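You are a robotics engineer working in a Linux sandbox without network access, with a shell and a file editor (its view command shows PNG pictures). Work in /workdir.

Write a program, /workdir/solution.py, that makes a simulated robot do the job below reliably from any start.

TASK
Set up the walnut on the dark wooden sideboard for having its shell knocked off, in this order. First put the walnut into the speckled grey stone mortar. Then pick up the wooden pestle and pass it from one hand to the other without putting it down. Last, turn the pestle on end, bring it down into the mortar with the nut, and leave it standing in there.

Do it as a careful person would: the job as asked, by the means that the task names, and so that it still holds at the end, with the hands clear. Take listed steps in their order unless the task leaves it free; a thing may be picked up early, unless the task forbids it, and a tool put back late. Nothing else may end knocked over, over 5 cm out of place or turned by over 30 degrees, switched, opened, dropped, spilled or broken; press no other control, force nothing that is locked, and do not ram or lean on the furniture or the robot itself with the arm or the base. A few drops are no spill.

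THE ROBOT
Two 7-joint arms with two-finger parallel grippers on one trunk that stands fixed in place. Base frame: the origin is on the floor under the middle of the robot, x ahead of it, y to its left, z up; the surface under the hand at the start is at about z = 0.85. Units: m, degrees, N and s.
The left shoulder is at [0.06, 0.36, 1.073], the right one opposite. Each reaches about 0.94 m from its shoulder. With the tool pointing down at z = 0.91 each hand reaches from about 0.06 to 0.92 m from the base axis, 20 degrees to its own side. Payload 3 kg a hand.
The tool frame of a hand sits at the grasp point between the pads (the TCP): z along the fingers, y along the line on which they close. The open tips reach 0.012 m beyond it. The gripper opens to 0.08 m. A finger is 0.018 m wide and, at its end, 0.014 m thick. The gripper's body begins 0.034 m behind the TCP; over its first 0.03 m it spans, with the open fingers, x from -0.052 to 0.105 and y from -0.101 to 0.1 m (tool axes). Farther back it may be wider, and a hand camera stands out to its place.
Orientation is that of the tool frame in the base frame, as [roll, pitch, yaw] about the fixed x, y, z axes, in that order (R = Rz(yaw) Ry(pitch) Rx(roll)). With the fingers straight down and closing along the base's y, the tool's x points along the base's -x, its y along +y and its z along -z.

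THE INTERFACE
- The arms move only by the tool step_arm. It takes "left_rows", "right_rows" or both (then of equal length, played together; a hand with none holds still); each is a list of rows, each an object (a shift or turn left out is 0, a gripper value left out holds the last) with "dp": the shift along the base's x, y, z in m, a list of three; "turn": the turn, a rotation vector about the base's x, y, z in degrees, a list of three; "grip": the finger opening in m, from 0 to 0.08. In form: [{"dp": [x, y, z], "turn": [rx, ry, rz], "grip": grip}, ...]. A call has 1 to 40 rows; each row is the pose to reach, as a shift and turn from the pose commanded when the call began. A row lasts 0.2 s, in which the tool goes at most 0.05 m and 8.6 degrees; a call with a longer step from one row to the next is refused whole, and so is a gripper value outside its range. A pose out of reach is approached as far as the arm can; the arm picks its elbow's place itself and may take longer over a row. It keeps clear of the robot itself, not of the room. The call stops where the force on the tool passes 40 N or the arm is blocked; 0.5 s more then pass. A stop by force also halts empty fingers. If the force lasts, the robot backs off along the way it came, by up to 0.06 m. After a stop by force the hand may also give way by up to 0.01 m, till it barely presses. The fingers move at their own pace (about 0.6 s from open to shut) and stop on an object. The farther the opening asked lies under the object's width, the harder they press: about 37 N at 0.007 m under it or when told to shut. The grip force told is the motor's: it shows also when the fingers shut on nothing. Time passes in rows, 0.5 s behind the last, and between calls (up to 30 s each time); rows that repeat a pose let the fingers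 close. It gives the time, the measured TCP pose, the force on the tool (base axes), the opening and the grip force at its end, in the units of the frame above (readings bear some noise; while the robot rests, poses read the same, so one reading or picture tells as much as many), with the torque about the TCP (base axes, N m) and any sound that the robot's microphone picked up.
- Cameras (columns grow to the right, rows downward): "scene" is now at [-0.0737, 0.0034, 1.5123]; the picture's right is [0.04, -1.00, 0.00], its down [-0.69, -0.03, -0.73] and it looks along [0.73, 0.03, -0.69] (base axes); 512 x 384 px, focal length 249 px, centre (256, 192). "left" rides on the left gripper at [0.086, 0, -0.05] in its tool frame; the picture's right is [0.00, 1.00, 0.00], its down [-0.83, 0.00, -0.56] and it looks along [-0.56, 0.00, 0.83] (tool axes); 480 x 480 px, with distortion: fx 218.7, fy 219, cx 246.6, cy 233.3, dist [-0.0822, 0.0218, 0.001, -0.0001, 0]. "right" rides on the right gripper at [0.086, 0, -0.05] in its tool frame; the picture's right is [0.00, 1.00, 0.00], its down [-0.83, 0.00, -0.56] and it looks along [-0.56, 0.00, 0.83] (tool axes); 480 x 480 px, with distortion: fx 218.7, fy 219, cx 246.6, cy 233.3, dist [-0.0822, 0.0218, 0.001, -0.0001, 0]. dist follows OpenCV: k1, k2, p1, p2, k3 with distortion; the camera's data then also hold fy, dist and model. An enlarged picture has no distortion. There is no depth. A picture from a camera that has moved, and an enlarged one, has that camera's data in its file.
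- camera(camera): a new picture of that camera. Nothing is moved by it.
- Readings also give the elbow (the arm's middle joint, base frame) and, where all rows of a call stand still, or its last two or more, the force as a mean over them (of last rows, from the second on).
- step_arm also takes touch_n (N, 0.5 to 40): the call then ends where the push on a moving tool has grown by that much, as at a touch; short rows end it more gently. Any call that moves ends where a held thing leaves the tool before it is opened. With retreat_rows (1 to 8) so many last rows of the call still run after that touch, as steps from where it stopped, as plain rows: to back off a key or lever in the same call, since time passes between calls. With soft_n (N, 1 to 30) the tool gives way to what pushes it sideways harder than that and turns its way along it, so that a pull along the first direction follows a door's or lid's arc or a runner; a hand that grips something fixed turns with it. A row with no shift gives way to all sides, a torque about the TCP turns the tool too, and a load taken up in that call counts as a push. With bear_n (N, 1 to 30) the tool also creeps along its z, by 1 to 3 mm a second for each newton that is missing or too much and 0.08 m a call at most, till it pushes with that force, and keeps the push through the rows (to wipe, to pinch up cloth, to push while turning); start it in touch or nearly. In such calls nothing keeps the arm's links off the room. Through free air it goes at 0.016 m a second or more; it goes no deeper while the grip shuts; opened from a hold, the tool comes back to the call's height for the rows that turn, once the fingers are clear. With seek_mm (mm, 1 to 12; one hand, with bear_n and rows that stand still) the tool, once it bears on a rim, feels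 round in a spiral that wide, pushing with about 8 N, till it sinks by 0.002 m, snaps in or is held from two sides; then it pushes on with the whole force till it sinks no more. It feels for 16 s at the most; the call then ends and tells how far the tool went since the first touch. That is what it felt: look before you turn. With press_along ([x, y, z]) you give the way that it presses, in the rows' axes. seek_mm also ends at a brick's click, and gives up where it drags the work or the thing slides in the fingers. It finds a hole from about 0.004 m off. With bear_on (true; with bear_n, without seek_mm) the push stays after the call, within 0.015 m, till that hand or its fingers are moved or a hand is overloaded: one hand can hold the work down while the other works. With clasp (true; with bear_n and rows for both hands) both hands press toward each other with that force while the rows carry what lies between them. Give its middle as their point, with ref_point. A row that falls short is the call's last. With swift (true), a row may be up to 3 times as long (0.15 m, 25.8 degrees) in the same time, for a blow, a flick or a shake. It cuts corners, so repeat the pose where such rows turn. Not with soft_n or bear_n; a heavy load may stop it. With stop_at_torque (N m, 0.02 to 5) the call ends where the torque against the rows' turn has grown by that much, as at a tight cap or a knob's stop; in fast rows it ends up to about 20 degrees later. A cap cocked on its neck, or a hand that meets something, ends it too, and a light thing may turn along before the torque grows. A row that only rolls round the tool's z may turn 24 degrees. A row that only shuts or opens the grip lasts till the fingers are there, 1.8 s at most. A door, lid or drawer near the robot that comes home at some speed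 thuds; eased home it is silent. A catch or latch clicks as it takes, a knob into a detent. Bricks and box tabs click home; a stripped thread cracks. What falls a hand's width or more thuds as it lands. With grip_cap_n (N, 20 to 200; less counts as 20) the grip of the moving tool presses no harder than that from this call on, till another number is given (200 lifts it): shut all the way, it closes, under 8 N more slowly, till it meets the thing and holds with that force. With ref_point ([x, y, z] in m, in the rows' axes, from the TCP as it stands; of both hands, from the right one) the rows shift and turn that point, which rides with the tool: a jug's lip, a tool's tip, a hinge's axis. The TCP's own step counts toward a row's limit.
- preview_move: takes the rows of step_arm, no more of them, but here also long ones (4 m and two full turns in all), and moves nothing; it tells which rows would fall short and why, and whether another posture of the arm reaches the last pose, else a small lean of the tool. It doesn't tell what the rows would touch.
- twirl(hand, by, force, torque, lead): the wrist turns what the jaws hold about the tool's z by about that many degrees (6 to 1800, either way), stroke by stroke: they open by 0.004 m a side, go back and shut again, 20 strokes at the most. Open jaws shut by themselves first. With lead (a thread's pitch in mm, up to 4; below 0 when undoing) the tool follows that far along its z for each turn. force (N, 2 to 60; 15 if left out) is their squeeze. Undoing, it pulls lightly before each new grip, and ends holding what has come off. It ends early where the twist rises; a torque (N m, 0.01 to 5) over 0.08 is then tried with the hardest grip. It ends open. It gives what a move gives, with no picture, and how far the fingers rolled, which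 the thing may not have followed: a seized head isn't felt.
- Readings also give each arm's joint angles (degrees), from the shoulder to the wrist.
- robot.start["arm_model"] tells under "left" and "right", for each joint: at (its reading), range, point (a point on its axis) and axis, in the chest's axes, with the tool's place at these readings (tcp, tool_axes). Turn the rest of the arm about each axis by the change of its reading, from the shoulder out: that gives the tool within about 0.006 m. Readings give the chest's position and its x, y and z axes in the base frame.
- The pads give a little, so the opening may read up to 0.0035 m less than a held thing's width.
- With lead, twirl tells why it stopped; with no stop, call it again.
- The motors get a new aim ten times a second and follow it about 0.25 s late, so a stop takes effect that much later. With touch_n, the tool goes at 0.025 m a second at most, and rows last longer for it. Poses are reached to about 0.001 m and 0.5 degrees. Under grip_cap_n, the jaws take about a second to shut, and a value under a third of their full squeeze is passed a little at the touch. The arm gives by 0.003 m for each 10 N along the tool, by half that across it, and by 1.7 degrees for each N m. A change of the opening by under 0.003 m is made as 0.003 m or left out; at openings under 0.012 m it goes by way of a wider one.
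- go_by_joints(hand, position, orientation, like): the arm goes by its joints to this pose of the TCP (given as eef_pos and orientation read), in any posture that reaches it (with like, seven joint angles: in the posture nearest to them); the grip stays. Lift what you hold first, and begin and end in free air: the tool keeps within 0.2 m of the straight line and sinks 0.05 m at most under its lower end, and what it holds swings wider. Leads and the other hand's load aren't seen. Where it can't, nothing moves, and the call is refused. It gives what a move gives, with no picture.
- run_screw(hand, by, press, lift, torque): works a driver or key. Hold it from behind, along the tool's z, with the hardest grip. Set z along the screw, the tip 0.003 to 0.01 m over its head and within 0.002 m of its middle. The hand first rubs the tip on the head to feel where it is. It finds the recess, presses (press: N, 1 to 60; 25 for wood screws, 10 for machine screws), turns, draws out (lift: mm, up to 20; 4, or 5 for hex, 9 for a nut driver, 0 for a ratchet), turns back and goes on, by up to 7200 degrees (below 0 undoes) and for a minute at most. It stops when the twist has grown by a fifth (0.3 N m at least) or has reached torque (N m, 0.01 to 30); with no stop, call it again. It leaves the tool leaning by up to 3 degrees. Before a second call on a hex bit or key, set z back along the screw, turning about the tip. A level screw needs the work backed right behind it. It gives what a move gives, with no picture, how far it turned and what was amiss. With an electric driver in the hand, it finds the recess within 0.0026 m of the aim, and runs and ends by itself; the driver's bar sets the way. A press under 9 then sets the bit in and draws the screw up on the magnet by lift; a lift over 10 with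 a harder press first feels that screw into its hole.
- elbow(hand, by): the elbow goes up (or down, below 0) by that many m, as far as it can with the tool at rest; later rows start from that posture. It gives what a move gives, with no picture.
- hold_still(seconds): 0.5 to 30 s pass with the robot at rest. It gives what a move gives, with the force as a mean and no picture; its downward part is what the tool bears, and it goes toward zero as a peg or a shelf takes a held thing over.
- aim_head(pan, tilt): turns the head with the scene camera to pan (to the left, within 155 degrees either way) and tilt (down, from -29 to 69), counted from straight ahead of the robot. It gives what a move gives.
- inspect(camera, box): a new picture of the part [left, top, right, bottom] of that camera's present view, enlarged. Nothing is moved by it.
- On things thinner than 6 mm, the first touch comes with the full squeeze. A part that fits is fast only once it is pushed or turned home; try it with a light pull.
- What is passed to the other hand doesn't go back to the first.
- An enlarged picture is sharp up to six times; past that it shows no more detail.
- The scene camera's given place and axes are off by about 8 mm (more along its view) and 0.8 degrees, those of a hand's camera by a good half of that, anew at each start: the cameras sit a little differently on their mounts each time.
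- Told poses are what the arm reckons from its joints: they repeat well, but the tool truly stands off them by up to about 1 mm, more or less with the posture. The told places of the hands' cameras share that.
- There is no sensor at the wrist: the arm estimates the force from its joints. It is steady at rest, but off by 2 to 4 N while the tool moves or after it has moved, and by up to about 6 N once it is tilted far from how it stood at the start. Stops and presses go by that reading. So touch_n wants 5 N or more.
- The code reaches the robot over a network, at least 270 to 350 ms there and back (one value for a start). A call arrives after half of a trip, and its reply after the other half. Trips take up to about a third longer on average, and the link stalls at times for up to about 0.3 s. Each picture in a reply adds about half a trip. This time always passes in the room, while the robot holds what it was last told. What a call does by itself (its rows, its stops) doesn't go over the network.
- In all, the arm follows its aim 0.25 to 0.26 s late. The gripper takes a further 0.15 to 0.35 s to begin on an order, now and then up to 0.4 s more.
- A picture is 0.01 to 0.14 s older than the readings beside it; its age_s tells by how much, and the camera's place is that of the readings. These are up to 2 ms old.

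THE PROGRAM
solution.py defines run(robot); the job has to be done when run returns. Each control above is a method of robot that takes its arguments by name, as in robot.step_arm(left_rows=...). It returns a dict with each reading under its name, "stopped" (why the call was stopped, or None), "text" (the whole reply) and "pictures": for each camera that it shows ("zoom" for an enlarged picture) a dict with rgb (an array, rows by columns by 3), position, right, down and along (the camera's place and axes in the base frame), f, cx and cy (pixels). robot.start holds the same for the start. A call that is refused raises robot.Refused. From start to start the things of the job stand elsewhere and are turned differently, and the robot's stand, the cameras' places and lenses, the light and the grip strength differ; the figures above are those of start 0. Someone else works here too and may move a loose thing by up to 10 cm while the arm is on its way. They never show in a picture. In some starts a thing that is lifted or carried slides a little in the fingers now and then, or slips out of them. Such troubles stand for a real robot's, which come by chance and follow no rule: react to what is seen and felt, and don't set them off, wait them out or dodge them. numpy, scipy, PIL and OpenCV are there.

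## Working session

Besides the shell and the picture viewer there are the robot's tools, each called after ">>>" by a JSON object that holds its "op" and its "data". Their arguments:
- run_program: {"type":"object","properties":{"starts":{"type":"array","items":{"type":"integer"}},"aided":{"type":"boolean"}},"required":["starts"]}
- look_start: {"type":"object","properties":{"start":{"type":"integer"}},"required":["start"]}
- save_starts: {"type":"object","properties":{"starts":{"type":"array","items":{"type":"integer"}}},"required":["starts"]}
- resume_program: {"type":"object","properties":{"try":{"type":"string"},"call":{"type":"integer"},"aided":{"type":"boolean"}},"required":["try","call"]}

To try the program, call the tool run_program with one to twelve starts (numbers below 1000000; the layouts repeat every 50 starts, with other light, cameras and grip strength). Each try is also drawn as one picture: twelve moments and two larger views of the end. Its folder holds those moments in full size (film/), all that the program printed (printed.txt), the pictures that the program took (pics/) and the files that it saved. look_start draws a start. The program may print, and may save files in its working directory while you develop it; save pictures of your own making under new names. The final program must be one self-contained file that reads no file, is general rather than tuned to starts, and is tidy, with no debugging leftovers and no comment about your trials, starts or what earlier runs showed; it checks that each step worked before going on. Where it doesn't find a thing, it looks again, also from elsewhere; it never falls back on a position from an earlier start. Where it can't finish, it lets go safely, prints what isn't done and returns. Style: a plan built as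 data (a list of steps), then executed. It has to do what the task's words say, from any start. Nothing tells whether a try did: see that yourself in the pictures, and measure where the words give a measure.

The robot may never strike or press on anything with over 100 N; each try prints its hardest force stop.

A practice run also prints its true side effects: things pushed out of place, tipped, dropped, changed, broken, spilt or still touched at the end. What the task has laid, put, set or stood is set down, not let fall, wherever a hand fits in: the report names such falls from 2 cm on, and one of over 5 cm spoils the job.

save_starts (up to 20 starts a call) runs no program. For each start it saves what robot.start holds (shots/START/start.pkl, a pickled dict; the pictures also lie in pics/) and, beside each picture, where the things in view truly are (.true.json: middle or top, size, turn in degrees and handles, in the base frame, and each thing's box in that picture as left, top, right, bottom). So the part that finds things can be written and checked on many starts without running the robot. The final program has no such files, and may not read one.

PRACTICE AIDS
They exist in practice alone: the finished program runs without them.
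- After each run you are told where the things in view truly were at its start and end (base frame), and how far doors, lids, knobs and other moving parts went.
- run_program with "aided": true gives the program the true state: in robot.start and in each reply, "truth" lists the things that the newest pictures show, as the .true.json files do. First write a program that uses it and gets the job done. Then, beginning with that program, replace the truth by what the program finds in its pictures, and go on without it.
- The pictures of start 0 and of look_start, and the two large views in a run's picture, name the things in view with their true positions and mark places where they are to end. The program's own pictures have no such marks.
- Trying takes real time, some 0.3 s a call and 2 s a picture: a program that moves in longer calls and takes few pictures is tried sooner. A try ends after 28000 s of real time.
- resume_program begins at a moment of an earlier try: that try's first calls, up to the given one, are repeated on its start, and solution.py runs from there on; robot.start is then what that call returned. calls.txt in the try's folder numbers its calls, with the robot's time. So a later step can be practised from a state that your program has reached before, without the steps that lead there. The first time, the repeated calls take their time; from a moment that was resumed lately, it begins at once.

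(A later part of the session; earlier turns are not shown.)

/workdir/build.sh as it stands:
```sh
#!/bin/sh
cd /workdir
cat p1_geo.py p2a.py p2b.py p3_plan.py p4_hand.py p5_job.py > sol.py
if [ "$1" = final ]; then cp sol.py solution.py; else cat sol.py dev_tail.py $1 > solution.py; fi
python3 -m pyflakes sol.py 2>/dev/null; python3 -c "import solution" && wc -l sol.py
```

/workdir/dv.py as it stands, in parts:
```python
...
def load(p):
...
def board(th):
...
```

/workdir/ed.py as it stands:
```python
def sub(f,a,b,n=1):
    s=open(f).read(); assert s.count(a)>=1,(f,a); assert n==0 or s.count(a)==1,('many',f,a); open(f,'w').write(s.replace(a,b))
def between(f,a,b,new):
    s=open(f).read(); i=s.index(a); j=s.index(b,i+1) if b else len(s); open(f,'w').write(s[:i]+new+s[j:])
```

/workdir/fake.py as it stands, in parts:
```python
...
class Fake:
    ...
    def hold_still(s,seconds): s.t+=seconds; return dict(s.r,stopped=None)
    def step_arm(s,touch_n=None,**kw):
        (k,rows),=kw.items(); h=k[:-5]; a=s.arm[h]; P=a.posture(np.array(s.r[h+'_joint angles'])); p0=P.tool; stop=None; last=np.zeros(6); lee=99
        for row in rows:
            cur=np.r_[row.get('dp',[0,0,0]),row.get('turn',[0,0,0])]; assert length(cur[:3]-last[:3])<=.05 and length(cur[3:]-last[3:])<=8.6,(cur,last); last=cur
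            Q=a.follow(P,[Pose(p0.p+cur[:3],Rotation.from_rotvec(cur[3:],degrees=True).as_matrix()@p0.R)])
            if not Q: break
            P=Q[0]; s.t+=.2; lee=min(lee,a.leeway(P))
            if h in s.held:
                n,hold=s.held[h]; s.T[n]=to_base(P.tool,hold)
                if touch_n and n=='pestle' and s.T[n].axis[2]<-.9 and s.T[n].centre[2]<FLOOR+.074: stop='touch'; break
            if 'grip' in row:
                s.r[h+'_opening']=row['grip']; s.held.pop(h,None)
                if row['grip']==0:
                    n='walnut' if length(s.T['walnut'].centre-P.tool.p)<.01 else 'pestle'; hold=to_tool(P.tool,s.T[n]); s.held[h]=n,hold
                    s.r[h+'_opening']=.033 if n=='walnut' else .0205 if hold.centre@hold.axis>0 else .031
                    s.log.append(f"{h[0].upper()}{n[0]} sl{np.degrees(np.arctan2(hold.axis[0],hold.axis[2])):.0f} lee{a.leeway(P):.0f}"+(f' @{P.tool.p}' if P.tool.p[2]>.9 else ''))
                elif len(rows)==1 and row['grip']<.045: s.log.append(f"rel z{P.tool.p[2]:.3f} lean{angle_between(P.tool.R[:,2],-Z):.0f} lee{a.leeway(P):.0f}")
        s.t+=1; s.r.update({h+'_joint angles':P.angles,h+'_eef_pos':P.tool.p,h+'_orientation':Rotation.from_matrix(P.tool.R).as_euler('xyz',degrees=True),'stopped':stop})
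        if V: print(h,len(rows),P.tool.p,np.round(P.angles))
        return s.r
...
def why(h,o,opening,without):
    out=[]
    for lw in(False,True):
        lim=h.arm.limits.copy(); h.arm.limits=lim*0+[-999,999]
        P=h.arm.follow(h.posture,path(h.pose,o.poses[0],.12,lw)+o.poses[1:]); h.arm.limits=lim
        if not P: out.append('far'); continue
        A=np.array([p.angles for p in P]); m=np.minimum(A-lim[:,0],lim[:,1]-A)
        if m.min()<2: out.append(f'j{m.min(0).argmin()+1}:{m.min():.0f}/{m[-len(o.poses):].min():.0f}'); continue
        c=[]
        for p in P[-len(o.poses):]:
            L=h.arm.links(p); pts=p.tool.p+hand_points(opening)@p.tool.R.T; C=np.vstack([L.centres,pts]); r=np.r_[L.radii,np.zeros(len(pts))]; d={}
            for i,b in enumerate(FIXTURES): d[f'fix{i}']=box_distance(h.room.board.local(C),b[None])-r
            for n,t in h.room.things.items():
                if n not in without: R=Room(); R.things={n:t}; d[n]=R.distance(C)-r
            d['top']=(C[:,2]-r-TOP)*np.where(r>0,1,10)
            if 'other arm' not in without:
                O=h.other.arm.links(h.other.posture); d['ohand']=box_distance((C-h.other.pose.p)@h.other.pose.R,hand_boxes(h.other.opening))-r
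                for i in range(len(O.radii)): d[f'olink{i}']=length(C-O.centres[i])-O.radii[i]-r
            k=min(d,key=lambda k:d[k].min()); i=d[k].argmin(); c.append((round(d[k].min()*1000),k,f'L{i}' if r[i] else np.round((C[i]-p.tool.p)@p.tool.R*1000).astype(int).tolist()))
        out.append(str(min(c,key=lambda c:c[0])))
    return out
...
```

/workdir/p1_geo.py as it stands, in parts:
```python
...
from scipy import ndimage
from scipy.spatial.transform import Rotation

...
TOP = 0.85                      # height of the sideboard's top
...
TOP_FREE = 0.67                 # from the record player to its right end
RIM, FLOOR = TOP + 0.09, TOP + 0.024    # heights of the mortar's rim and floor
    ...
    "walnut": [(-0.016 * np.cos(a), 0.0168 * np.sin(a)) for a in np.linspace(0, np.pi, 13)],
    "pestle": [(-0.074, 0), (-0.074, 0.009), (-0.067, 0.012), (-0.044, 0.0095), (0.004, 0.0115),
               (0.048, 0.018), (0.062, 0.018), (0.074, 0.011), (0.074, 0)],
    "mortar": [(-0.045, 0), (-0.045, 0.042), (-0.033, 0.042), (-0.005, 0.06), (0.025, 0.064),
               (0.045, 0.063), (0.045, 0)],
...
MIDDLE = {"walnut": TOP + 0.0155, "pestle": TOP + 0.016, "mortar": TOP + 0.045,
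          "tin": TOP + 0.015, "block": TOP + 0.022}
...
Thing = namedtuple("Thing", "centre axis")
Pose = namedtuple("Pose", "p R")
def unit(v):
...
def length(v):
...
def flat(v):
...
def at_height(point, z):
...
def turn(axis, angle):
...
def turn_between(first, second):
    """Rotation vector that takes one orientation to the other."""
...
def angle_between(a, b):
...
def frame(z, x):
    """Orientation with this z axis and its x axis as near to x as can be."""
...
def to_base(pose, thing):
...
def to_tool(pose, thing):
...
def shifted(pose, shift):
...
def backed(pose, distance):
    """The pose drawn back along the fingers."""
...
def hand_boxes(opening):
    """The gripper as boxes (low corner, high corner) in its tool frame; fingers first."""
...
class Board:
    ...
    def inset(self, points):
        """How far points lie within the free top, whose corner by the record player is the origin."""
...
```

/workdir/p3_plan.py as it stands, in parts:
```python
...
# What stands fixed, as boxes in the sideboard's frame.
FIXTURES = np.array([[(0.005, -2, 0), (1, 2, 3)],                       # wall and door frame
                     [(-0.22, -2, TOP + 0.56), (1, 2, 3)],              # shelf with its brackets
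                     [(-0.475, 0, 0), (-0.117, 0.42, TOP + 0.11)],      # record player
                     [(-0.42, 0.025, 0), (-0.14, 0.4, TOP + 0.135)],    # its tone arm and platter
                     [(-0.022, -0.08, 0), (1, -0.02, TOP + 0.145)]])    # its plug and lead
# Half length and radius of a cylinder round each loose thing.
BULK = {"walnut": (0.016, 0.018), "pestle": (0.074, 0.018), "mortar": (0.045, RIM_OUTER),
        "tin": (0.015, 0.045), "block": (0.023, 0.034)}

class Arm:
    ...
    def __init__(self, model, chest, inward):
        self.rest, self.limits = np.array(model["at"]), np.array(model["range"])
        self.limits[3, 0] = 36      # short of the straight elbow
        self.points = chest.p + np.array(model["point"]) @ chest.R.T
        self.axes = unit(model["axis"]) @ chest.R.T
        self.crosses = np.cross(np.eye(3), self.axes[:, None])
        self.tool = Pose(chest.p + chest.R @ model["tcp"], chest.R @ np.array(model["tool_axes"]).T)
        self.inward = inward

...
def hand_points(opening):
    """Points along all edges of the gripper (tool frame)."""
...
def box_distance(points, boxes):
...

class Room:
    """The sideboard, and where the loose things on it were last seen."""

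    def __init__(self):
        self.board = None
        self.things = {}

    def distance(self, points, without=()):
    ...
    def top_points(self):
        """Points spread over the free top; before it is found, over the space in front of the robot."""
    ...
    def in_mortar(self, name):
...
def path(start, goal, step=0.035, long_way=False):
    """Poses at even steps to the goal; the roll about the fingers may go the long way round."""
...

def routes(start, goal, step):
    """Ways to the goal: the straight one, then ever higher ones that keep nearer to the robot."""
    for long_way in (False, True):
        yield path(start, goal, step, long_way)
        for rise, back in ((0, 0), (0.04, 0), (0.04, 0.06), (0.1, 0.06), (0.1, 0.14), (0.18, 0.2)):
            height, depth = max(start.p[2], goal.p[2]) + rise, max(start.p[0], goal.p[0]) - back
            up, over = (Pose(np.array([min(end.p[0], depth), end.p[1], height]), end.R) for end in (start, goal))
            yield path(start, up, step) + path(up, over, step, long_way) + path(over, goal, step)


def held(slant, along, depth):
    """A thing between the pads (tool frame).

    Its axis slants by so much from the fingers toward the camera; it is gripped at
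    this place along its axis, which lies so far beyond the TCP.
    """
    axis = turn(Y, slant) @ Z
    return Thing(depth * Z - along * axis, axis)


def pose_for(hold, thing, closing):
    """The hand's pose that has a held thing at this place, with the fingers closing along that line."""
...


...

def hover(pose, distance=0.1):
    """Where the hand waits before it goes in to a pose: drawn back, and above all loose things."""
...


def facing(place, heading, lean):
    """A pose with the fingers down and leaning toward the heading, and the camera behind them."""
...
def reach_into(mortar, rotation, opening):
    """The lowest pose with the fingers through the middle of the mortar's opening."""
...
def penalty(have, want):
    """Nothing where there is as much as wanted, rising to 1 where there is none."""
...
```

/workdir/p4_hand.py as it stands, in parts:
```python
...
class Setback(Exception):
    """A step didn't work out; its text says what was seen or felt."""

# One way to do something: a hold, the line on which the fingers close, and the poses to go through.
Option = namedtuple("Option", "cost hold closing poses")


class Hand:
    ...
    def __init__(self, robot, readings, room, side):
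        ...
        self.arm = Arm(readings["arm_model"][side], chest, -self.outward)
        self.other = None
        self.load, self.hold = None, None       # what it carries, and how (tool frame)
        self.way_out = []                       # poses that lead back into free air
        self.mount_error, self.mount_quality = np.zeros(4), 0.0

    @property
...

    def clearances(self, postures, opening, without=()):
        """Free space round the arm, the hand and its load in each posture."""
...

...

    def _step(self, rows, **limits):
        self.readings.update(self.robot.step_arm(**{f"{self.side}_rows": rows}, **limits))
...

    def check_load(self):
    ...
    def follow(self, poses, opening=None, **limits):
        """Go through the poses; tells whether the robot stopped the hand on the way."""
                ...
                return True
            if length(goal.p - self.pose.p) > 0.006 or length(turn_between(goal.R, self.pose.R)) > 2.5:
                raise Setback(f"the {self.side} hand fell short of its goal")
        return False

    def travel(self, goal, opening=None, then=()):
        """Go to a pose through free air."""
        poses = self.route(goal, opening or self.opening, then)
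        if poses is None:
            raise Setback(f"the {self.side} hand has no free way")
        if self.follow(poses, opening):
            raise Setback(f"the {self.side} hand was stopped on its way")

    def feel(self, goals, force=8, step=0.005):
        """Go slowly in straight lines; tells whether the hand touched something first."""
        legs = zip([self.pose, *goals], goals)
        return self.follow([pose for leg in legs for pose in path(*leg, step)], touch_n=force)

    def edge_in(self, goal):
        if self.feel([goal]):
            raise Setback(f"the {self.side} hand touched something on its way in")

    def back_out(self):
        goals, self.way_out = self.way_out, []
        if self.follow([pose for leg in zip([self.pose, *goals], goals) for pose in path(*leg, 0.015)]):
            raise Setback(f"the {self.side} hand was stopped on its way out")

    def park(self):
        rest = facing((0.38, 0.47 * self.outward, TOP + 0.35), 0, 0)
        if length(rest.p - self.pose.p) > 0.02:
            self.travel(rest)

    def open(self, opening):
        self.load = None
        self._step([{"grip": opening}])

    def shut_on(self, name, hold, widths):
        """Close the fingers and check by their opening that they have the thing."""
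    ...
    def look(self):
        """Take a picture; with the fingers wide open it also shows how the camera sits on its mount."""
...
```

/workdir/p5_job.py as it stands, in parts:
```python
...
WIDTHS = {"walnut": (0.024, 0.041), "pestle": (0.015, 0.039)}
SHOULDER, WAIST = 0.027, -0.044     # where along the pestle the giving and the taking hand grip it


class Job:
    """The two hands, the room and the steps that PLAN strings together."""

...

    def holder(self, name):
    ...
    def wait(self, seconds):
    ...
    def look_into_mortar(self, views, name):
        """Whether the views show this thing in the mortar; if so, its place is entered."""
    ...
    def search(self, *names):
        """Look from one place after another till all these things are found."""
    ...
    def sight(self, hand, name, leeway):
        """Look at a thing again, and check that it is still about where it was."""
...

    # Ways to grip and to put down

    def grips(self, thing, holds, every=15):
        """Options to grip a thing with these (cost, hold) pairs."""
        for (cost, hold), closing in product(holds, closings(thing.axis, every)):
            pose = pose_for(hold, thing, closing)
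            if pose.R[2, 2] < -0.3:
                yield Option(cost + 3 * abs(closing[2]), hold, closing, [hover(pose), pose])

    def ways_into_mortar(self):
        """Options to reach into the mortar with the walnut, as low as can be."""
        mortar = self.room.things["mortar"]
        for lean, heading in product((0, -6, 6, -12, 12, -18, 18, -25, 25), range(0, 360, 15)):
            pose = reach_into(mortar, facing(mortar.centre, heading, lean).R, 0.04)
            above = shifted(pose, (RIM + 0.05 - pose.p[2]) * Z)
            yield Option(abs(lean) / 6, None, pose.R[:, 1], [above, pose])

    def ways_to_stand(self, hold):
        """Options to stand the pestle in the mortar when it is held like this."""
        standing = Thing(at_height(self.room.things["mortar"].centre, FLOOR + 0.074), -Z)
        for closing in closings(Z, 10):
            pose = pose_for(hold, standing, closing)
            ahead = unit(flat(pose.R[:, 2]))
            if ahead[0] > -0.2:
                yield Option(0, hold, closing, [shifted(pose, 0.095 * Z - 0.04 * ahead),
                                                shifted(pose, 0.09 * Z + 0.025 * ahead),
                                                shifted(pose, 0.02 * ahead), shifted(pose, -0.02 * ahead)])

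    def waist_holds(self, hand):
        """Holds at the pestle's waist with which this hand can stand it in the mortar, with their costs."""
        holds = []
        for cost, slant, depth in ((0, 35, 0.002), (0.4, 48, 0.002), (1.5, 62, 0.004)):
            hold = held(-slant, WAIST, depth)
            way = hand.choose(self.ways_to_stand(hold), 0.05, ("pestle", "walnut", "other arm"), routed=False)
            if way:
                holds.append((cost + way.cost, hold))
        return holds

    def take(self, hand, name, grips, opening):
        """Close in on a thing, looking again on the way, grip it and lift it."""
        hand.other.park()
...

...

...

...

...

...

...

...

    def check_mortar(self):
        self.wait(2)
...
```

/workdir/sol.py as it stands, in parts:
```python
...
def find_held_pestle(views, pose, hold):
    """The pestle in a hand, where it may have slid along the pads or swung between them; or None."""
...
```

View /workdir/v/a.jpg

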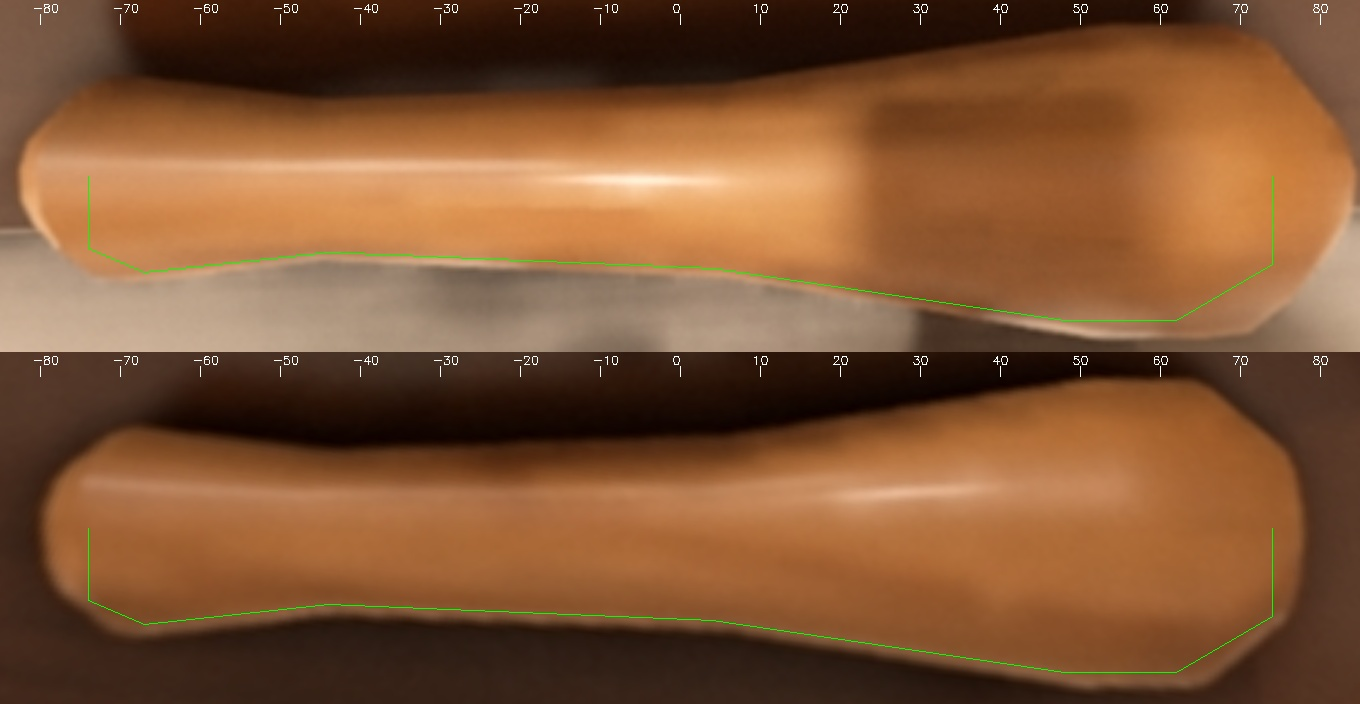

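```bash
cd /workdir && python3 - <<'E'
from ed import *
between('p1_geo.py','    "pestle": [(-0.074, 0)','    "mortar": [','''    "pestle": [(-0.074, 0), (-0.074, 0.0075), (-0.0655, 0.0128), (-0.043, 0.0102), (0.006, 0.0122),
               (0.049, 0.018), (0.063, 0.018), (0.074, 0.0105), (0.074, 0)],
''')
between('p3_plan.py','FIXTURES =','# Half length','''FIXTURES = np.array([[(0.005, -2, 0), (1, 2, 3)],                       # wall
                     [(-0.02, -2, 0), (1, 0.01 - TOP_FREE, 3)],         # door frame
                     [(-0.21, -2, TOP + 0.66), (1, 2, 3)],              # shelf
                     [(-0.11, -2, TOP + 0.54), (1, 2, 3)],              # its brackets
                     [(-0.475, 0, 0), (-0.117, 0.42, TOP + 0.11)],      # record player
                     [(-0.42, 0.025, 0), (-0.14, 0.4, TOP + 0.135)],    # its tone arm and platter
                     [(-0.022, -0.08, 0), (1, -0.02, TOP + 0.145)]])    # its plug and lead
''')
sub('p3_plan.py','''        self.limits[3, 0] = 36      # short of the straight elbow
''','''        self.limits[0], self.limits[2] = (-100, 110), (-80, 80)     # keeps the elbow up
        self.limits[3, 0] = 34                                      # and short of straight
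''')
between('p3_plan.py','def routes(','def held(','''def routes(start, goal, step):
    """Ways to the goal: the straight one, then higher ones that keep nearer to the robot."""
    for long_way in (False, True):
        yield path(start, goal, step, long_way)
        for back, height in product((0, 0.07, 0.16), (RIM + 0.09, RIM + 0.16, RIM + 0.23)):
            depth = max(start.p[0], goal.p[0]) - back
            up, over = (Pose(np.array([min(end.p[0], depth), end.p[1], max(end.p[2], height)]), end.R)
                        for end in (start, goal))
            yield path(start, up, step) + path(up, over, step, long_way) + path(over, goal, step)


def through(poses, step):
    return [pose for start, goal in zip(poses, poses[1:]) for pose in path(start, goal, step)]


''')
between('p3_plan.py','def pose_for(','def hover(','''def pose_for(hold, thing, across):
    """The hand's pose that has a held thing at this place, with the fingers closing along `across`.

    Where the thing lies along both fingers as before a rake, `across` is the tool's x instead.
    """
    rotation = frame(thing.axis, across) @ frame(hold.axis, Y if abs(hold.axis[1]) < 0.7 else X).T
    return Pose(thing.centre - rotation @ hold.centre, rotation)


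def around(axis, every):
    """Directions at right angles to an axis, from a level one on."""
    level = np.cross(axis, Z if abs(axis[2]) < 0.9 else X)
    return [turn(axis, angle) @ unit(level) for angle in np.arange(0, 360, every)]


''')

sub('p4_hand.py','''# One way to do something: a hold, the line on which the fingers close, and the poses to go through.
Option = namedtuple("Option", "cost hold closing poses")
''','''# One way to do something: how the thing is held, the hand's roll about it, the poses to go through
# and, once it has been tried on the model, the hand and its last posture.
Option = namedtuple("Option", "cost hold across poses hand posture", defaults=(None, None))


def cheapest(options):
    return min(filter(None, options), key=lambda option: option.cost, default=None)
''')
sub('p4_hand.py','''        self.other = None
''','''        self.rest = facing((0.42, 0.52 * self.outward, TOP + 0.3), 0, 0)
        self.parked = self.arm.follow(self.posture, path(self.pose, self.rest))[-1]
        self.other = None
''')
sub('p4_hand.py','''        self.mount_error, self.mount_quality = np.zeros(4), 0.0
''','''        self.missed = []                        # poses that it has failed to get to
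        self.mount_error, self.mount_quality = np.zeros(4), 0.0
''')
between('p4_hand.py','    def clearances(','    def _step(','''    def clearances(self, postures, opening, without, other):
        """Free space round the arm, the hand and its load in each posture, given the other arm's posture."""
        other_links, other_boxes = self.other.arm.links(other), hand_boxes(self.other.opening)
        for posture in postures:
            links, tool = self.arm.links(posture), posture.tool
            points = tool.p + hand_points(opening) @ tool.R.T
            centres, radii = np.vstack([links.centres, points]), np.append(links.radii, np.zeros(len(points)))
            if self.load:
                (half, radius), load = BULK[self.load], to_base(tool, self.hold)
                beads = load.centre + np.linspace(radius - half, half - radius, 7)[:, None] * load.axis
                centres, radii = np.vstack([centres, beads]), np.append(radii, np.full(7, radius))
            distances = np.minimum.reduce([self.room.distance(centres, without),
                                           box_distance((centres - other.tool.p) @ other.tool.R, other_boxes),
                                           (cdist(centres, other_links.centres) - other_links.radii).min(-1)])
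            yield min((distances - radii).min(), (links.centres[:, 2] - links.radii).min() - TOP, over_top(points))

    def route(self, goal, opening, then=()):
        """A free way to the goal from which the arm can go on through further poses, or None."""
        start, best = self.posture, (0.5, None)
        for poses in routes(self.pose, goal, 0.025 if self.load else 0.035):
            postures = self.arm.follow(start, poses + through([goal, *then], 0.035))
            if postures:
                spaces = list(self.clearances([start] + postures[:len(poses)], opening, (), self.other.posture))
                wanted = min(0.03, spaces[0] - 0.002, max(spaces[-1] - 0.002, 0.003))
                if min(spaces) >= wanted:
                    return poses
                best = max(best, (min(spaces) / 0.03, poses), key=lambda way: way[0])
        return best[1]

    def rehearse(self, option, opening, without, other, least_space=0.007):
        """The option with the cost of its nearness to joint limits and obstacles added; None if it can't be done."""
        first, last = option.poses[0], option.poses[-1]
        points = last.p + hand_points(opening) @ last.R.T
        if min(self.room.distance(points, without).min(), over_top(points)) < least_space:
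            return None
        for long_way in (False, True):
            postures = self.arm.follow(self.posture, path(self.pose, first, 0.12, long_way) + option.poses[1:])
            if postures:
                postures = postures[-len(option.poses):]
                space = min(self.clearances(postures, opening, without, other))
                leeway = min(map(self.arm.leeway, postures))
                motion = np.abs(postures[0].angles - self.posture.angles).max()
                misses = sum(length(pose.p - last.p) < 0.06 and length(turn_between(pose.R, last.R)) < 12
                             for pose in self.missed)
                if space >= least_space:
                    strain = 4 * penalty(space, 0.035) + 2 * penalty(leeway, 20) + motion / 600 + 3 * misses
                    return option._replace(cost=option.cost + strain, hand=self, posture=postures[-1])
        return None

    def choose(self, options, opening, without=(), other=None, routed=False):
        """The cheapest option that can be done, or None. The other arm counts as parked unless given."""
        best = None
        for option in sorted(options, key=lambda option: option.cost):
            if option.cost >= (best.cost if best else np.inf) - 0.2:
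                break
            option = self.rehearse(option, opening, without, other or self.other.parked)
            if cheapest([best, option]) is not best and (
                    not routed or self.route(option.poses[0], opening, option.poses[1:])):
                best = option
        return best

''')
between('p4_hand.py','            if length(goal.p - self.pose.p) > 0.006','    def open(','''            if length(goal.p - self.pose.p) > 0.006 or length(turn_between(goal.R, self.pose.R)) > 2.5:
                self.missed.append(goal)
                raise Setback(f"the {self.side} hand fell short of its goal")
        return False

    def travel(self, goal, opening=None, then=()):
        """Go to a pose through free air."""
        poses = self.route(goal, opening or self.opening, then)
        if poses is None:
            raise Setback(f"the {self.side} hand has no free way")
        if self.follow(poses, opening):
            raise Setback(f"the {self.side} hand was stopped on its way")

    def feel(self, goals, force=10, step=0.005):
        """Go slowly in straight lines; tells whether the hand touched something first."""
        return self.follow(through([self.pose, *goals], step), touch_n=force)

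    def edge_in(self, goal):
        self.way_out.insert(0, self.pose)
        if self.feel([goal]):
            self.missed.append(goal)
            raise Setback(f"the {self.side} hand touched something on its way in")

    def back_out(self):
        goals, self.way_out = self.way_out, []
        if self.follow(through([self.pose, *goals], 0.015)):
            raise Setback(f"the {self.side} hand was stopped on its way out")

    def park(self):
        if length(self.rest.p - self.pose.p) > 0.02:
            self.travel(self.rest)
            if abs(self.posture.angles[2]) > 25:
                self.readings.update(self.robot.elbow(hand=self.side, by=0.1))

''')
sub('p3_plan.py','''class Room:''','''def over_top(points):
    """The top's height is known well, so the space over it counts ten times as much as other space."""
    return 10 * (points[:, 2].min() - TOP - 0.001)


class Room:''')
sub('p1_geo.py','from scipy.spatial.transform','from scipy.spatial.distance import cdist\nfrom scipy.spatial.transform')

between('p5_job.py','SHOULDER, WAIST','class Job','''HEAD, WAIST = 0.05, -0.044      # where along the pestle the giving and the taking hand grip it

# Ways to hold things, each with a cost: the less, the better.
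WALNUT_HOLDS = [(abs(lean) / 40, held(180 + lean, 0, 0.004)) for lean in (0, 10, -10, 20, -20, 30, -30, -42)]
HEAD_HOLDS = [(cost, held(slant, HEAD, 0.001)) for cost, slant in
              ((0, 90), (0.3, 102), (0.5, 78), (1, 113), (1.3, 66), (1.5, -112), (2, -122))]
SLIDE_HOLDS = [(abs(abs(slant) - 90) / 30, held(slant, along, 0.004))
               for along, slant in product((HEAD, 0.01, WAIST), (90, -90, 113, -113, 67, -67, 55, -125))]
RAKE_HOLDS = [(3, Thing(np.array([side * gap, -end * along, 0.001]), end * Y))
              for (along, gap), side, end in product(((-0.018, 0.0245), (0.025, 0.03)), (1, -1), (1, -1))]


''')
between('p5_job.py','    # Ways to grip and to put down','    def check_mortar','''    # Ways to grip and to put down

    @staticmethod
    def grips(thing, holds, every=15):
        """Options to get at a thing with these holds, from all sides but below."""
        for (cost, hold), across in product(holds, around(thing.axis, every)):
            pose = pose_for(hold, thing, across)
            if pose.R[2, 2] < -0.3:
                yield Option(cost + 3 * abs(pose.R[2, 1]), hold, across, [hover(pose), pose])

    def ways_into_mortar(self):
        """Options to reach into the mortar with the walnut, as low as can be."""
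        mortar = self.room.things["mortar"]
        for lean, heading in product((0, -6, 6, -12, 12, -18, 18), range(0, 360, 15)):
            pose = reach_into(mortar, facing(mortar.centre, heading, lean).R, 0.04)
            yield Option(abs(lean) / 6, None, None, [shifted(pose, 0.08 * Z - 0.08 * flat(pose.R[:, 2])), pose])

    def ways_to_stand(self, hold):
        """Options to stand the pestle in the mortar when it is held like this."""
        standing = Thing(at_height(self.room.things["mortar"].centre, FLOOR + 0.074), -Z)
        for across in around(Z, 10):
            pose = pose_for(hold, standing, across)
            ahead = unit(flat(pose.R[:, 2]))
            if ahead[0] > 0:
                yield Option(1 - ahead[0], hold, across,
                             [shifted(pose, rise * Z + advance * ahead)
                              for rise, advance in ((0.095, -0.04), (0.085, 0.025), (0, 0.02), (0, -0.02))])

    def waist_holds(self, hand):
        """Holds at the pestle's waist with which this hand can stand it in the mortar."""
        holds = []
        for cost, slant, depth in ((0, 35, 0.002), (0.6, 48, 0.002), (2, 62, 0.004)):
            way = hand.choose(self.ways_to_stand(held(-slant, WAIST, depth)), 0.05, ("pestle", "walnut"))
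            if way:
                holds.append((cost + way.cost, way.hold))
        return holds

    def close_in(self, grip, name, opening):
        """Bring the open fingers to a thing, looking at it again on the way."""
        hand = grip.hand
        hand.other.park()
        hand.travel(grip.poses[0], opening, grip.poses[1:])
        for distance, leeway in ((0.045, 0.025), (0, 0.01)):
            goal = pose_for(grip.hold, self.sight(hand, name, leeway)[0], grip.across)
            if not hand.rehearse(grip._replace(poses=[goal]), opening, [name], hand.other.posture, 0.003):
                raise Setback(f"the way to the {name} is not free")
            hand.edge_in(backed(goal, distance))

    def take(self, grip, name):
        hand = grip.hand
        self.close_in(grip, name, 0.06)
        thing, inside = self.room.things[name], self.room.in_mortar(name)
        hand.shut_on(name, grip.hold, WIDTHS[name])
        lifted = shifted(hand.pose, -0.11 * thing.axis if inside else 0.02 * Z)
        hand.way_out = [lifted] if inside else [lifted, hover(hand.pose)]
        hand.back_out()

    def set_down(self, hand):
        """Lay what the hand carries on a free spot that both hands reach."""
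        name, spots = hand.load, self.room.top_points()
        space = np.minimum(self.room.distance(spots + 0.015 * Z), self.room.board.inset(spots))
        merit = np.minimum(space, BULK[name][0] + 0.06) - 0.1 * length(flat(spots) - 0.55 * X)
        spot = at_height(spots[np.argmax(merit)], MIDDLE[name] + 0.003)
        lying = [Thing(spot, axis) for axis in ([Z] if name == "walnut" else around(Z, 30))]
        ways = [way for thing in lying for way in self.grips(thing, [(0, hand.hold)], 30)]
        way = hand.choose(ways, 0.06, other=hand.other.posture, routed=True)
        if way is None:
            raise Setback(f"there is no place to put the {name} down")
        above, goal = way.poses
        hand.travel(above, then=[goal])
        hand.way_out = [above]
        hand.feel([goal, shifted(goal, -0.004 * Z)], 6)
        self.room.things[name] = to_base(hand.pose, hand.hold)
        hand.open(0.06)
        hand.back_out()

    # The walnut

    def pick_walnut(self):
        self.search("mortar", "walnut")
        if self.room.in_mortar("walnut"):
            return
        grips, choices = list(self.grips(self.room.things["walnut"], WALNUT_HOLDS, 6)), []
        for hand in self.hands.values():
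            grip, onward = hand.choose(grips, 0.06, ["walnut"]), hand.choose(self.ways_into_mortar(), 0.04, ["mortar"])
            if grip:
                choices.append(grip._replace(cost=grip.cost + (onward.cost if onward else 8)))
        if not choices:
            raise Setback("neither hand can get at the walnut")
        self.take(cheapest(choices), "walnut")

    def put_walnut(self):
        hand = self.holder("walnut")
        if hand is None:
            return
        self.search("mortar")
        hand.other.park()
        way = hand.choose(self.ways_into_mortar(), 0.04, ["mortar"], routed=True)
        if way is None:
            self.set_down(hand)
            raise Setback(f"the {hand.side} hand doesn't reach into the mortar")
        above, goal = way.poses
        hand.travel(above, then=[goal])
        for height, leeway in ((0.058, 0.025), (0, 0.005)):
            goal = reach_into(self.sight(hand, "mortar", leeway)[0], goal.R, 0.04)
            hand.edge_in(backed(goal, height))
        hand.open(hand.opening + 0.006)
        self.wait(0.5)
        hand.back_out()
        if not self.look_into_mortar([hand.look()], "walnut"):
            raise Setback("the walnut is not to be seen in the mortar")

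    # The pestle

    def best_grip(self, pestle, holds):
        return cheapest(hand.choose(self.grips(pestle, holds[hand]), 0.06, ["pestle"]) for hand in holds)

    def ways_to_shift(self, pestle, holds):
        """Options to slide or rake the pestle over the top to where it can be gripped, or has more room."""
        sideways = unit(np.cross(pestle.axis, Z))
        slid, raked = list(self.grips(pestle, SLIDE_HOLDS, 180)), list(self.grips(pestle, RAKE_HOLDS))
        for bearing, distance, angle in product(range(0, 360, 45), (0.035, 0.08), (0, -50, 50)):
            shift, twist = distance * turn(Z, bearing) @ sideways, turn(Z, angle)
            target = Thing(pestle.centre + shift, twist @ pestle.axis)
            ends = [thing.centre + np.linspace(-0.06, 0.06, 5)[:, None] * thing.axis for thing in (pestle, target)]
            spaces = [self.room.distance(beads, ["pestle"]).min() for beads in np.linspace(*ends, 5)]
            if min(spaces) < min(spaces[0], 0.035) or self.room.board.inset(ends[1]).min() < 0.035:
                continue
            grip = self.best_grip(target, holds)
            cost = (grip.cost if grip else 40 - 100 * spaces[-1]) + 5 * distance + abs(angle) / 100
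            pushing = [way for way in raked if angle == 0 and way.poses[1].R[2, 2] < -0.8
                       and angle_between(flat(way.across * way.hold.centre[0]), shift) < 20]
            for way in slid + pushing:
                end = pose_for(way.hold, target, twist @ way.across)
                yield way._replace(cost=cost + way.cost, poses=way.poses + path(way.poses[1], end, 0.1))

    def shift_pestle(self, way):
        hand = way.hand
        self.close_in(way, "pestle", 0.05)
        try:
            if abs(way.hold.axis[1]) < 0.7:
                hand.shut_on("pestle", way.hold, WIDTHS["pestle"])
            hand.feel(way.poses[-1:], 12)
        finally:
            hand.open(0.05)
            hand.way_out = [hover(hand.pose)]
            self.room.things["pestle"] = to_base(hand.pose, way.hold)
        hand.back_out()
        self.sight(hand, "pestle", np.inf)

    def fetch_pestle(self, holds):
        """Pick the pestle up with one of these hands and holds, if need be after moving it into the open."""
        for shifts_left in (3, 2, 1, 0):
            pestle = self.room.things["pestle"]
            grip, shift = self.best_grip(pestle, holds), None
            if shifts_left and not grip and not self.room.in_mortar("pestle"):
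                ways = list(self.ways_to_shift(pestle, holds))
                shift = cheapest(hand.choose(ways, 0.05, ["pestle"]) for hand in holds)
            if not shift:
                break
            self.shift_pestle(shift)
        if grip:
            self.take(grip, "pestle")
        return grip is not None

    def pick_pestle(self):
        """Once the pestle has been passed on, the hand that took it picks it up again if it can."""
        self.search("mortar", "pestle")
        if self.taker and self.fetch_pestle({self.taker: self.waist_holds(self.taker)}):
            return
        holds = {}
        for hand in [self.taker.other] if self.taker else self.hands.values():
            onward = min((cost for cost, _ in self.waist_holds(hand.other)), default=np.inf)
            holds[hand] = [(cost + onward, hold) for cost, hold in HEAD_HOLDS]
        if not self.fetch_pestle(holds):
            raise Setback("neither hand can get at the pestle")

    def measure_hold(self, hand, views):
        """See how the pestle lies in this hand."""
        pestle = find_held_pestle(views, hand.pose, hand.hold)
        if pestle is None:
            raise Setback(f"the pestle is not to be made out in the {hand.side} hand")
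        hand.hold = to_tool(hand.pose, pestle)
        return pestle

    def ways_to_offer(self, giver, holds):
        """Options to hold the pestle out to the other hand, low over a free patch of the top."""
        for x, y, z, heading in product((0.47, 0.53, 0.59), (-0.14, -0.07, 0, 0.07, 0.14), (0.14, 0.19), (0, 20)):
            pestle = Thing(np.array([x, y, TOP + z]), turn(Z, -heading * giver.outward) @ Y * giver.outward)
            below = at_height(pestle.centre, MIDDLE["pestle"])[None]
            space = min(self.room.distance(below)[0], self.room.board.inset(below)[0])
            for way in self.grips(pestle, [(2 * penalty(space, 0.12) + 5 * z, giver.hold)], 180):
                way = giver.choose([way._replace(poses=way.poses[1:])], 0.06)
                grip = way and giver.other.choose(self.grips(pestle, holds), 0.05, other=way.posture)
                if grip:
                    yield way._replace(cost=way.cost + grip.cost)

    def pass_pestle(self):
        giver = self.holder("pestle")
        if giver is self.taker:
            return
        self.search("mortar")
        taker = giver.other
        taker.park()
        self.measure_hold(giver, [giver.look()])
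        holds = self.waist_holds(taker)
        offer = giver.choose(self.ways_to_offer(giver, holds), 0.06, routed=True)
        if offer:
            giver.travel(offer.poses[0])
        grips = self.grips(to_base(giver.pose, giver.hold), holds)
        grip = offer and taker.choose(grips, 0.05, other=giver.posture, routed=True)
        if grip is None:
            self.set_down(giver)
            raise Setback(f"the {taker.side} hand can't get at the pestle's handle")
        taker.travel(grip.poses[0], 0.05, grip.poses[1:])
        for distance in (0.05, 0):
            pestle = self.measure_hold(giver, [giver.look(), taker.look()])
            goal = pose_for(grip.hold, pestle, grip.across)
            if not taker.rehearse(grip._replace(poses=[goal]), 0.05, (), giver.posture, 0):
                raise Setback("the way to the pestle's handle is not free")
            taker.edge_in(backed(goal, distance))
        taker.shut_on("pestle", grip.hold, (0.015, 0.029))
        self.taker, taker.way_out = taker, []
        giver.way_out = [shifted(backed(giver.pose, 0.05), 0.04 * pestle.axis)]
        giver.open(0.06)
        giver.back_out()
        taker.check_load()

    def stand_pestle(self):
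        hand = self.holder("pestle")
        self.search("mortar")
        hand.other.park()
        way = hand.choose(self.ways_to_stand(hand.hold), 0.05, ("mortar", "walnut"), routed=True)
        if way is None:
            raise Setback(f"the {hand.side} hand can't bring the pestle over the mortar")
        hand.travel(way.poses[0], then=way.poses[1:])
        mortar, view = self.sight(hand, "mortar", 0.025)
        self.measure_hold(hand, [view])
        self.look_into_mortar([view], "walnut")
        away = unit(flat(mortar.centre - self.room.things["walnut"].centre))

        def upright(aside, height):
            centre = at_height(mortar.centre + aside * away, FLOOR + height + 0.074)
            return pose_for(hand.hold, Thing(centre, -Z), way.across)
        # The head goes down by the wall opposite the nut and follows the bowl inward, easing the nut aside.
        hand.edge_in(upright(0.025, 0.085))
        hand.way_out = [hand.pose]
        self.measure_hold(hand, [hand.look()])
        if not hand.feel([upright(0.026, 0.03), upright(0.023, 0.012), upright(0.017, 0.002), upright(0.017, -0.012)],
                         6, 0.003):
            raise Setback("the pestle has not met the mortar's floor")
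        self.measure_hold(hand, [hand.look()])
        self.room.things["pestle"] = to_base(hand.pose, hand.hold)
        hand.way_out = [backed(hand.pose, 0.09)]
        hand.open(hand.opening + 0.004)
        self.wait(1)
        hand.open(0.05)
        hand.back_out()

''')
sub('fake.py',"            if 'other arm' not in without:","            if 0:")
sub('fake.py',"    def step_arm(","""    def elbow(s,hand,by):
        a=s.arm[hand]; P0=a.posture(a.rest); s.r[hand+'_joint angles']=a.follow(P0,path(P0.tool,a.posture(np.array(s.r[hand+'_joint angles'])).tool))[-1].angles; s.log.append('elb'); return s.r
    def step_arm(""")
sub('fake.py',"            if 'grip' in row:","""            if h not in s.held and touch_n==12:
                if row is rows[0]: rk=to_tool(p0,s.T['pestle']); s.log.append(h[0].upper()+' rake')
                s.T['pestle']=to_base(P.tool,rk)
            if 'grip' in row:""")
sub('fake.py',"elif len(rows)==1 and row['grip']<.045: s.log.append(f\"rel z{P.tool.p[2]:.3f} lean","elif len(rows)==1 and row['grip']<.045: s.log.append(f\"rel")
E
./build.sh; cat > ft.sh <<'E'
#!/bin/sh
# ft.sh from mid to
cd /workdir; export OMP_NUM_THREADS=1; timeout 570 python3 fake.py $1 $2 > /tmp/f0.txt 2>&1 & timeout 570 python3 fake.py $2 $3 > /tmp/f1.txt 2>&1; wait; cat /tmp/f0.txt /tmp/f1.txt > /tmp/f.txt
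E
chmod +x ft.sh; ./ft.sh 0 15 30; cat /tmp/f.txt
```

```text
1312 sol.py
0 112s cpu4 Rw sl180 lee58 | rel0 lee45 | Lp sl90 lee25 | Rp sl-35 lee54 @[0.59 0.09 0.99] | elb | rel35 lee40 | elb 
1 11s cpu6  
    !! 14 Setback at 'pick up the walnut': neither hand can get at the walnut. ... Not done: pick up the walnut; 
2 124s cpu5 Lw sl-150 lee24 | rel0 lee26 | Rp sl90 lee22 | Lp sl-48 lee39 @[0.53 0.12 0.99] | elb | rel48 lee33 | elb 
3 98s cpu4 Lw sl-170 lee24 | rel0 lee57 | Lp sl78 lee32 | Rp sl-35 lee42 @[0.53 0.09 0.99] | rel35 lee37 
    !! 15 Setback at 'take the hands clear': the right hand has no free way. ... Not done: take the hands clear
4 114s cpu3 Rw sl-150 lee44 | rel0 lee53 | Rp sl90 lee32 | Lp sl-35 lee26 @[0.47 0.12 0.99] | rel35 lee49 | elb 
5 111s cpu4 Lw sl180 lee42 | rel0 lee24 | Rp sl90 lee64 | Lp sl-62 lee28 @[0.47 0.19 1.04] | rel62 lee61 
6 110s cpu3 Rw sl180 lee55 | rel0 lee37 | Rp sl90 lee23 | Lp sl-35 lee50 @[ 0.57 -0.03  0.99] | rel35 lee44 | elb 
7 110s cpu3 Lw sl180 lee29 | rel0 lee48 | Rp sl102 lee65 | Lp sl-62 lee26 @[0.47 0.19 0.99] | rel62 lee43 
8 81s cpu3 Rw sl138 lee20 | rel0 lee33 | Rp sl90 lee31 | Lp sl-48 lee36 @[0.53 0.19 0.99] 
    !! 16 Setback at 'stand the pestle in the mortar': the right hand has no free way. ... Not done: pass the pestle to t
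9 116s cpu6 Lw sl-150 lee12 | rel0 lee22 | Rp sl90 lee49 | Lp sl-48 lee39 @[0.53 0.12 0.99] | rel48 lee29 | elb 
10 106s cpu3 Lw sl180 lee59 | rel0 lee23 | Lp sl90 lee30 | Rp sl-48 lee61 @[0.59 0.02 0.99] | rel48 lee42 | elb 
11 116s cpu4 Lw sl-150 lee14 | rel0 lee52 | Rp sl102 lee38 | Lp sl-35 lee48 @[0.59 0.19 0.99] | rel35 lee30 
12 106s cpu3 Rw sl180 lee62 | rel0 lee41 | Rp sl90 lee61 | Lp sl-35 lee25 @[0.47 0.19 0.99] | rel35 lee53 | elb 
13 113s cpu2 Lw sl180 lee34 | rel0 lee47 | Rp sl90 lee67 | Lp sl-35 lee30 @[0.51 0.11 0.99] | rel35 lee53 
14 110s cpu10 Rw sl-160 lee52 | rel6 lee11 | Rp sl66 lee45 | Lp sl-35 lee12 @[0.45 0.18 1.04] | rel35 lee41 
15 113s cpu2 Rw sl-170 lee35 | rel0 lee43 | Lp sl90 lee49 | Rp sl-35 lee66 @[0.59 0.09 0.99] | rel35 lee50 | elb 
16 108s cpu2 Rw sl180 lee55 | rel0 lee56 | Rp sl90 lee45 | Lp sl-35 lee25 @[0.47 0.19 0.99] | rel35 lee54 | elb 
17 115s cpu9 Rw sl180 lee59 | rel6 lee19 | Lp sl66 lee55 | Rp sl-48 lee3 @[ 0.51 -0.04  1.04] | elb | rel48 lee55 
18 108s cpu3 Lw sl180 lee54 | rel0 lee60 | Rp sl90 lee59 | Lp sl-35 lee26 @[0.47 0.19 0.99] | rel35 lee70 
19 114s cpu4 Lw sl180 lee27 | rel0 lee20 | Rp sl90 lee57 | Lp sl-62 lee50 @[0.59 0.19 1.04] | rel62 lee52 | elb 
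20 149s cpu7 Lw sl-160 lee23 | rel0 lee19 | Lp sl67 lee25 | Rp sl90 lee63 | Lp sl-35 lee59 @[ 0.59 -0.02  0.99] | rel35 lee37 
21 106s cpu4 Rw sl170 lee33 | rel0 lee46 | Rp sl102 lee34 | Lp sl-48 lee34 @[0.57 0.11 0.99] | rel48 lee35 
    !! 15 Setback at 'take the hands clear': the left hand has no free way. ... Not done: take the hands clear
22 38s cpu38 Rw sl180 lee65 | rel0 lee63 
    !! 14 Setback at 'pick up the pestle': neither hand can get at the pestle. ... Not done: pick up the pestle; 
23 113s cpu5 Rw sl160 lee43 | rel12 lee17 | Rp sl90 lee30 | Lp sl-48 lee36 @[0.53 0.19 0.99] | rel48 lee40 | elb 
24 118s cpu2 Lw sl180 lee41 | rel0 lee55 | Rp sl90 lee26 | Lp sl-35 lee52 @[ 0.57 -0.03  0.99] | rel35 lee43 
25 120s cpu10 elb | Lw sl180 lee44 | rel0 lee58 | Rp sl66 lee18 | Lp sl-35 lee54 @[ 0.59 -0.09  1.04] | rel35 lee42 
26 109s cpu5 Rw sl180 lee62 | rel0 lee48 | Rp sl90 lee59 | Lp sl-48 lee33 @[0.47 0.05 0.99] | rel48 lee43 | elb 
27 109s cpu5 Rw sl180 lee53 | rel6 lee18 | Rp sl90 lee50 | Lp sl-35 lee27 @[0.47 0.12 0.99] | rel35 lee43 | elb 
28 132s cpu18 Rw sl170 lee63 | rel18 lee12 | Lp sl66 lee20 | Rp sl-48 lee16 @[0.51 0.03 1.04] | rel48 lee46 
    !! 2 Setback at 'pass the pestle to the other hand': the way to the pestle's handle is not free. ... Done: the walnut is in the mor
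29 123s cpu11 Rw sl180 lee49 | rel0 lee55 | Lp sl66 lee18 | Rp sl-35 lee63 @[0.57 0.1  1.04] | rel35 lee46 
```

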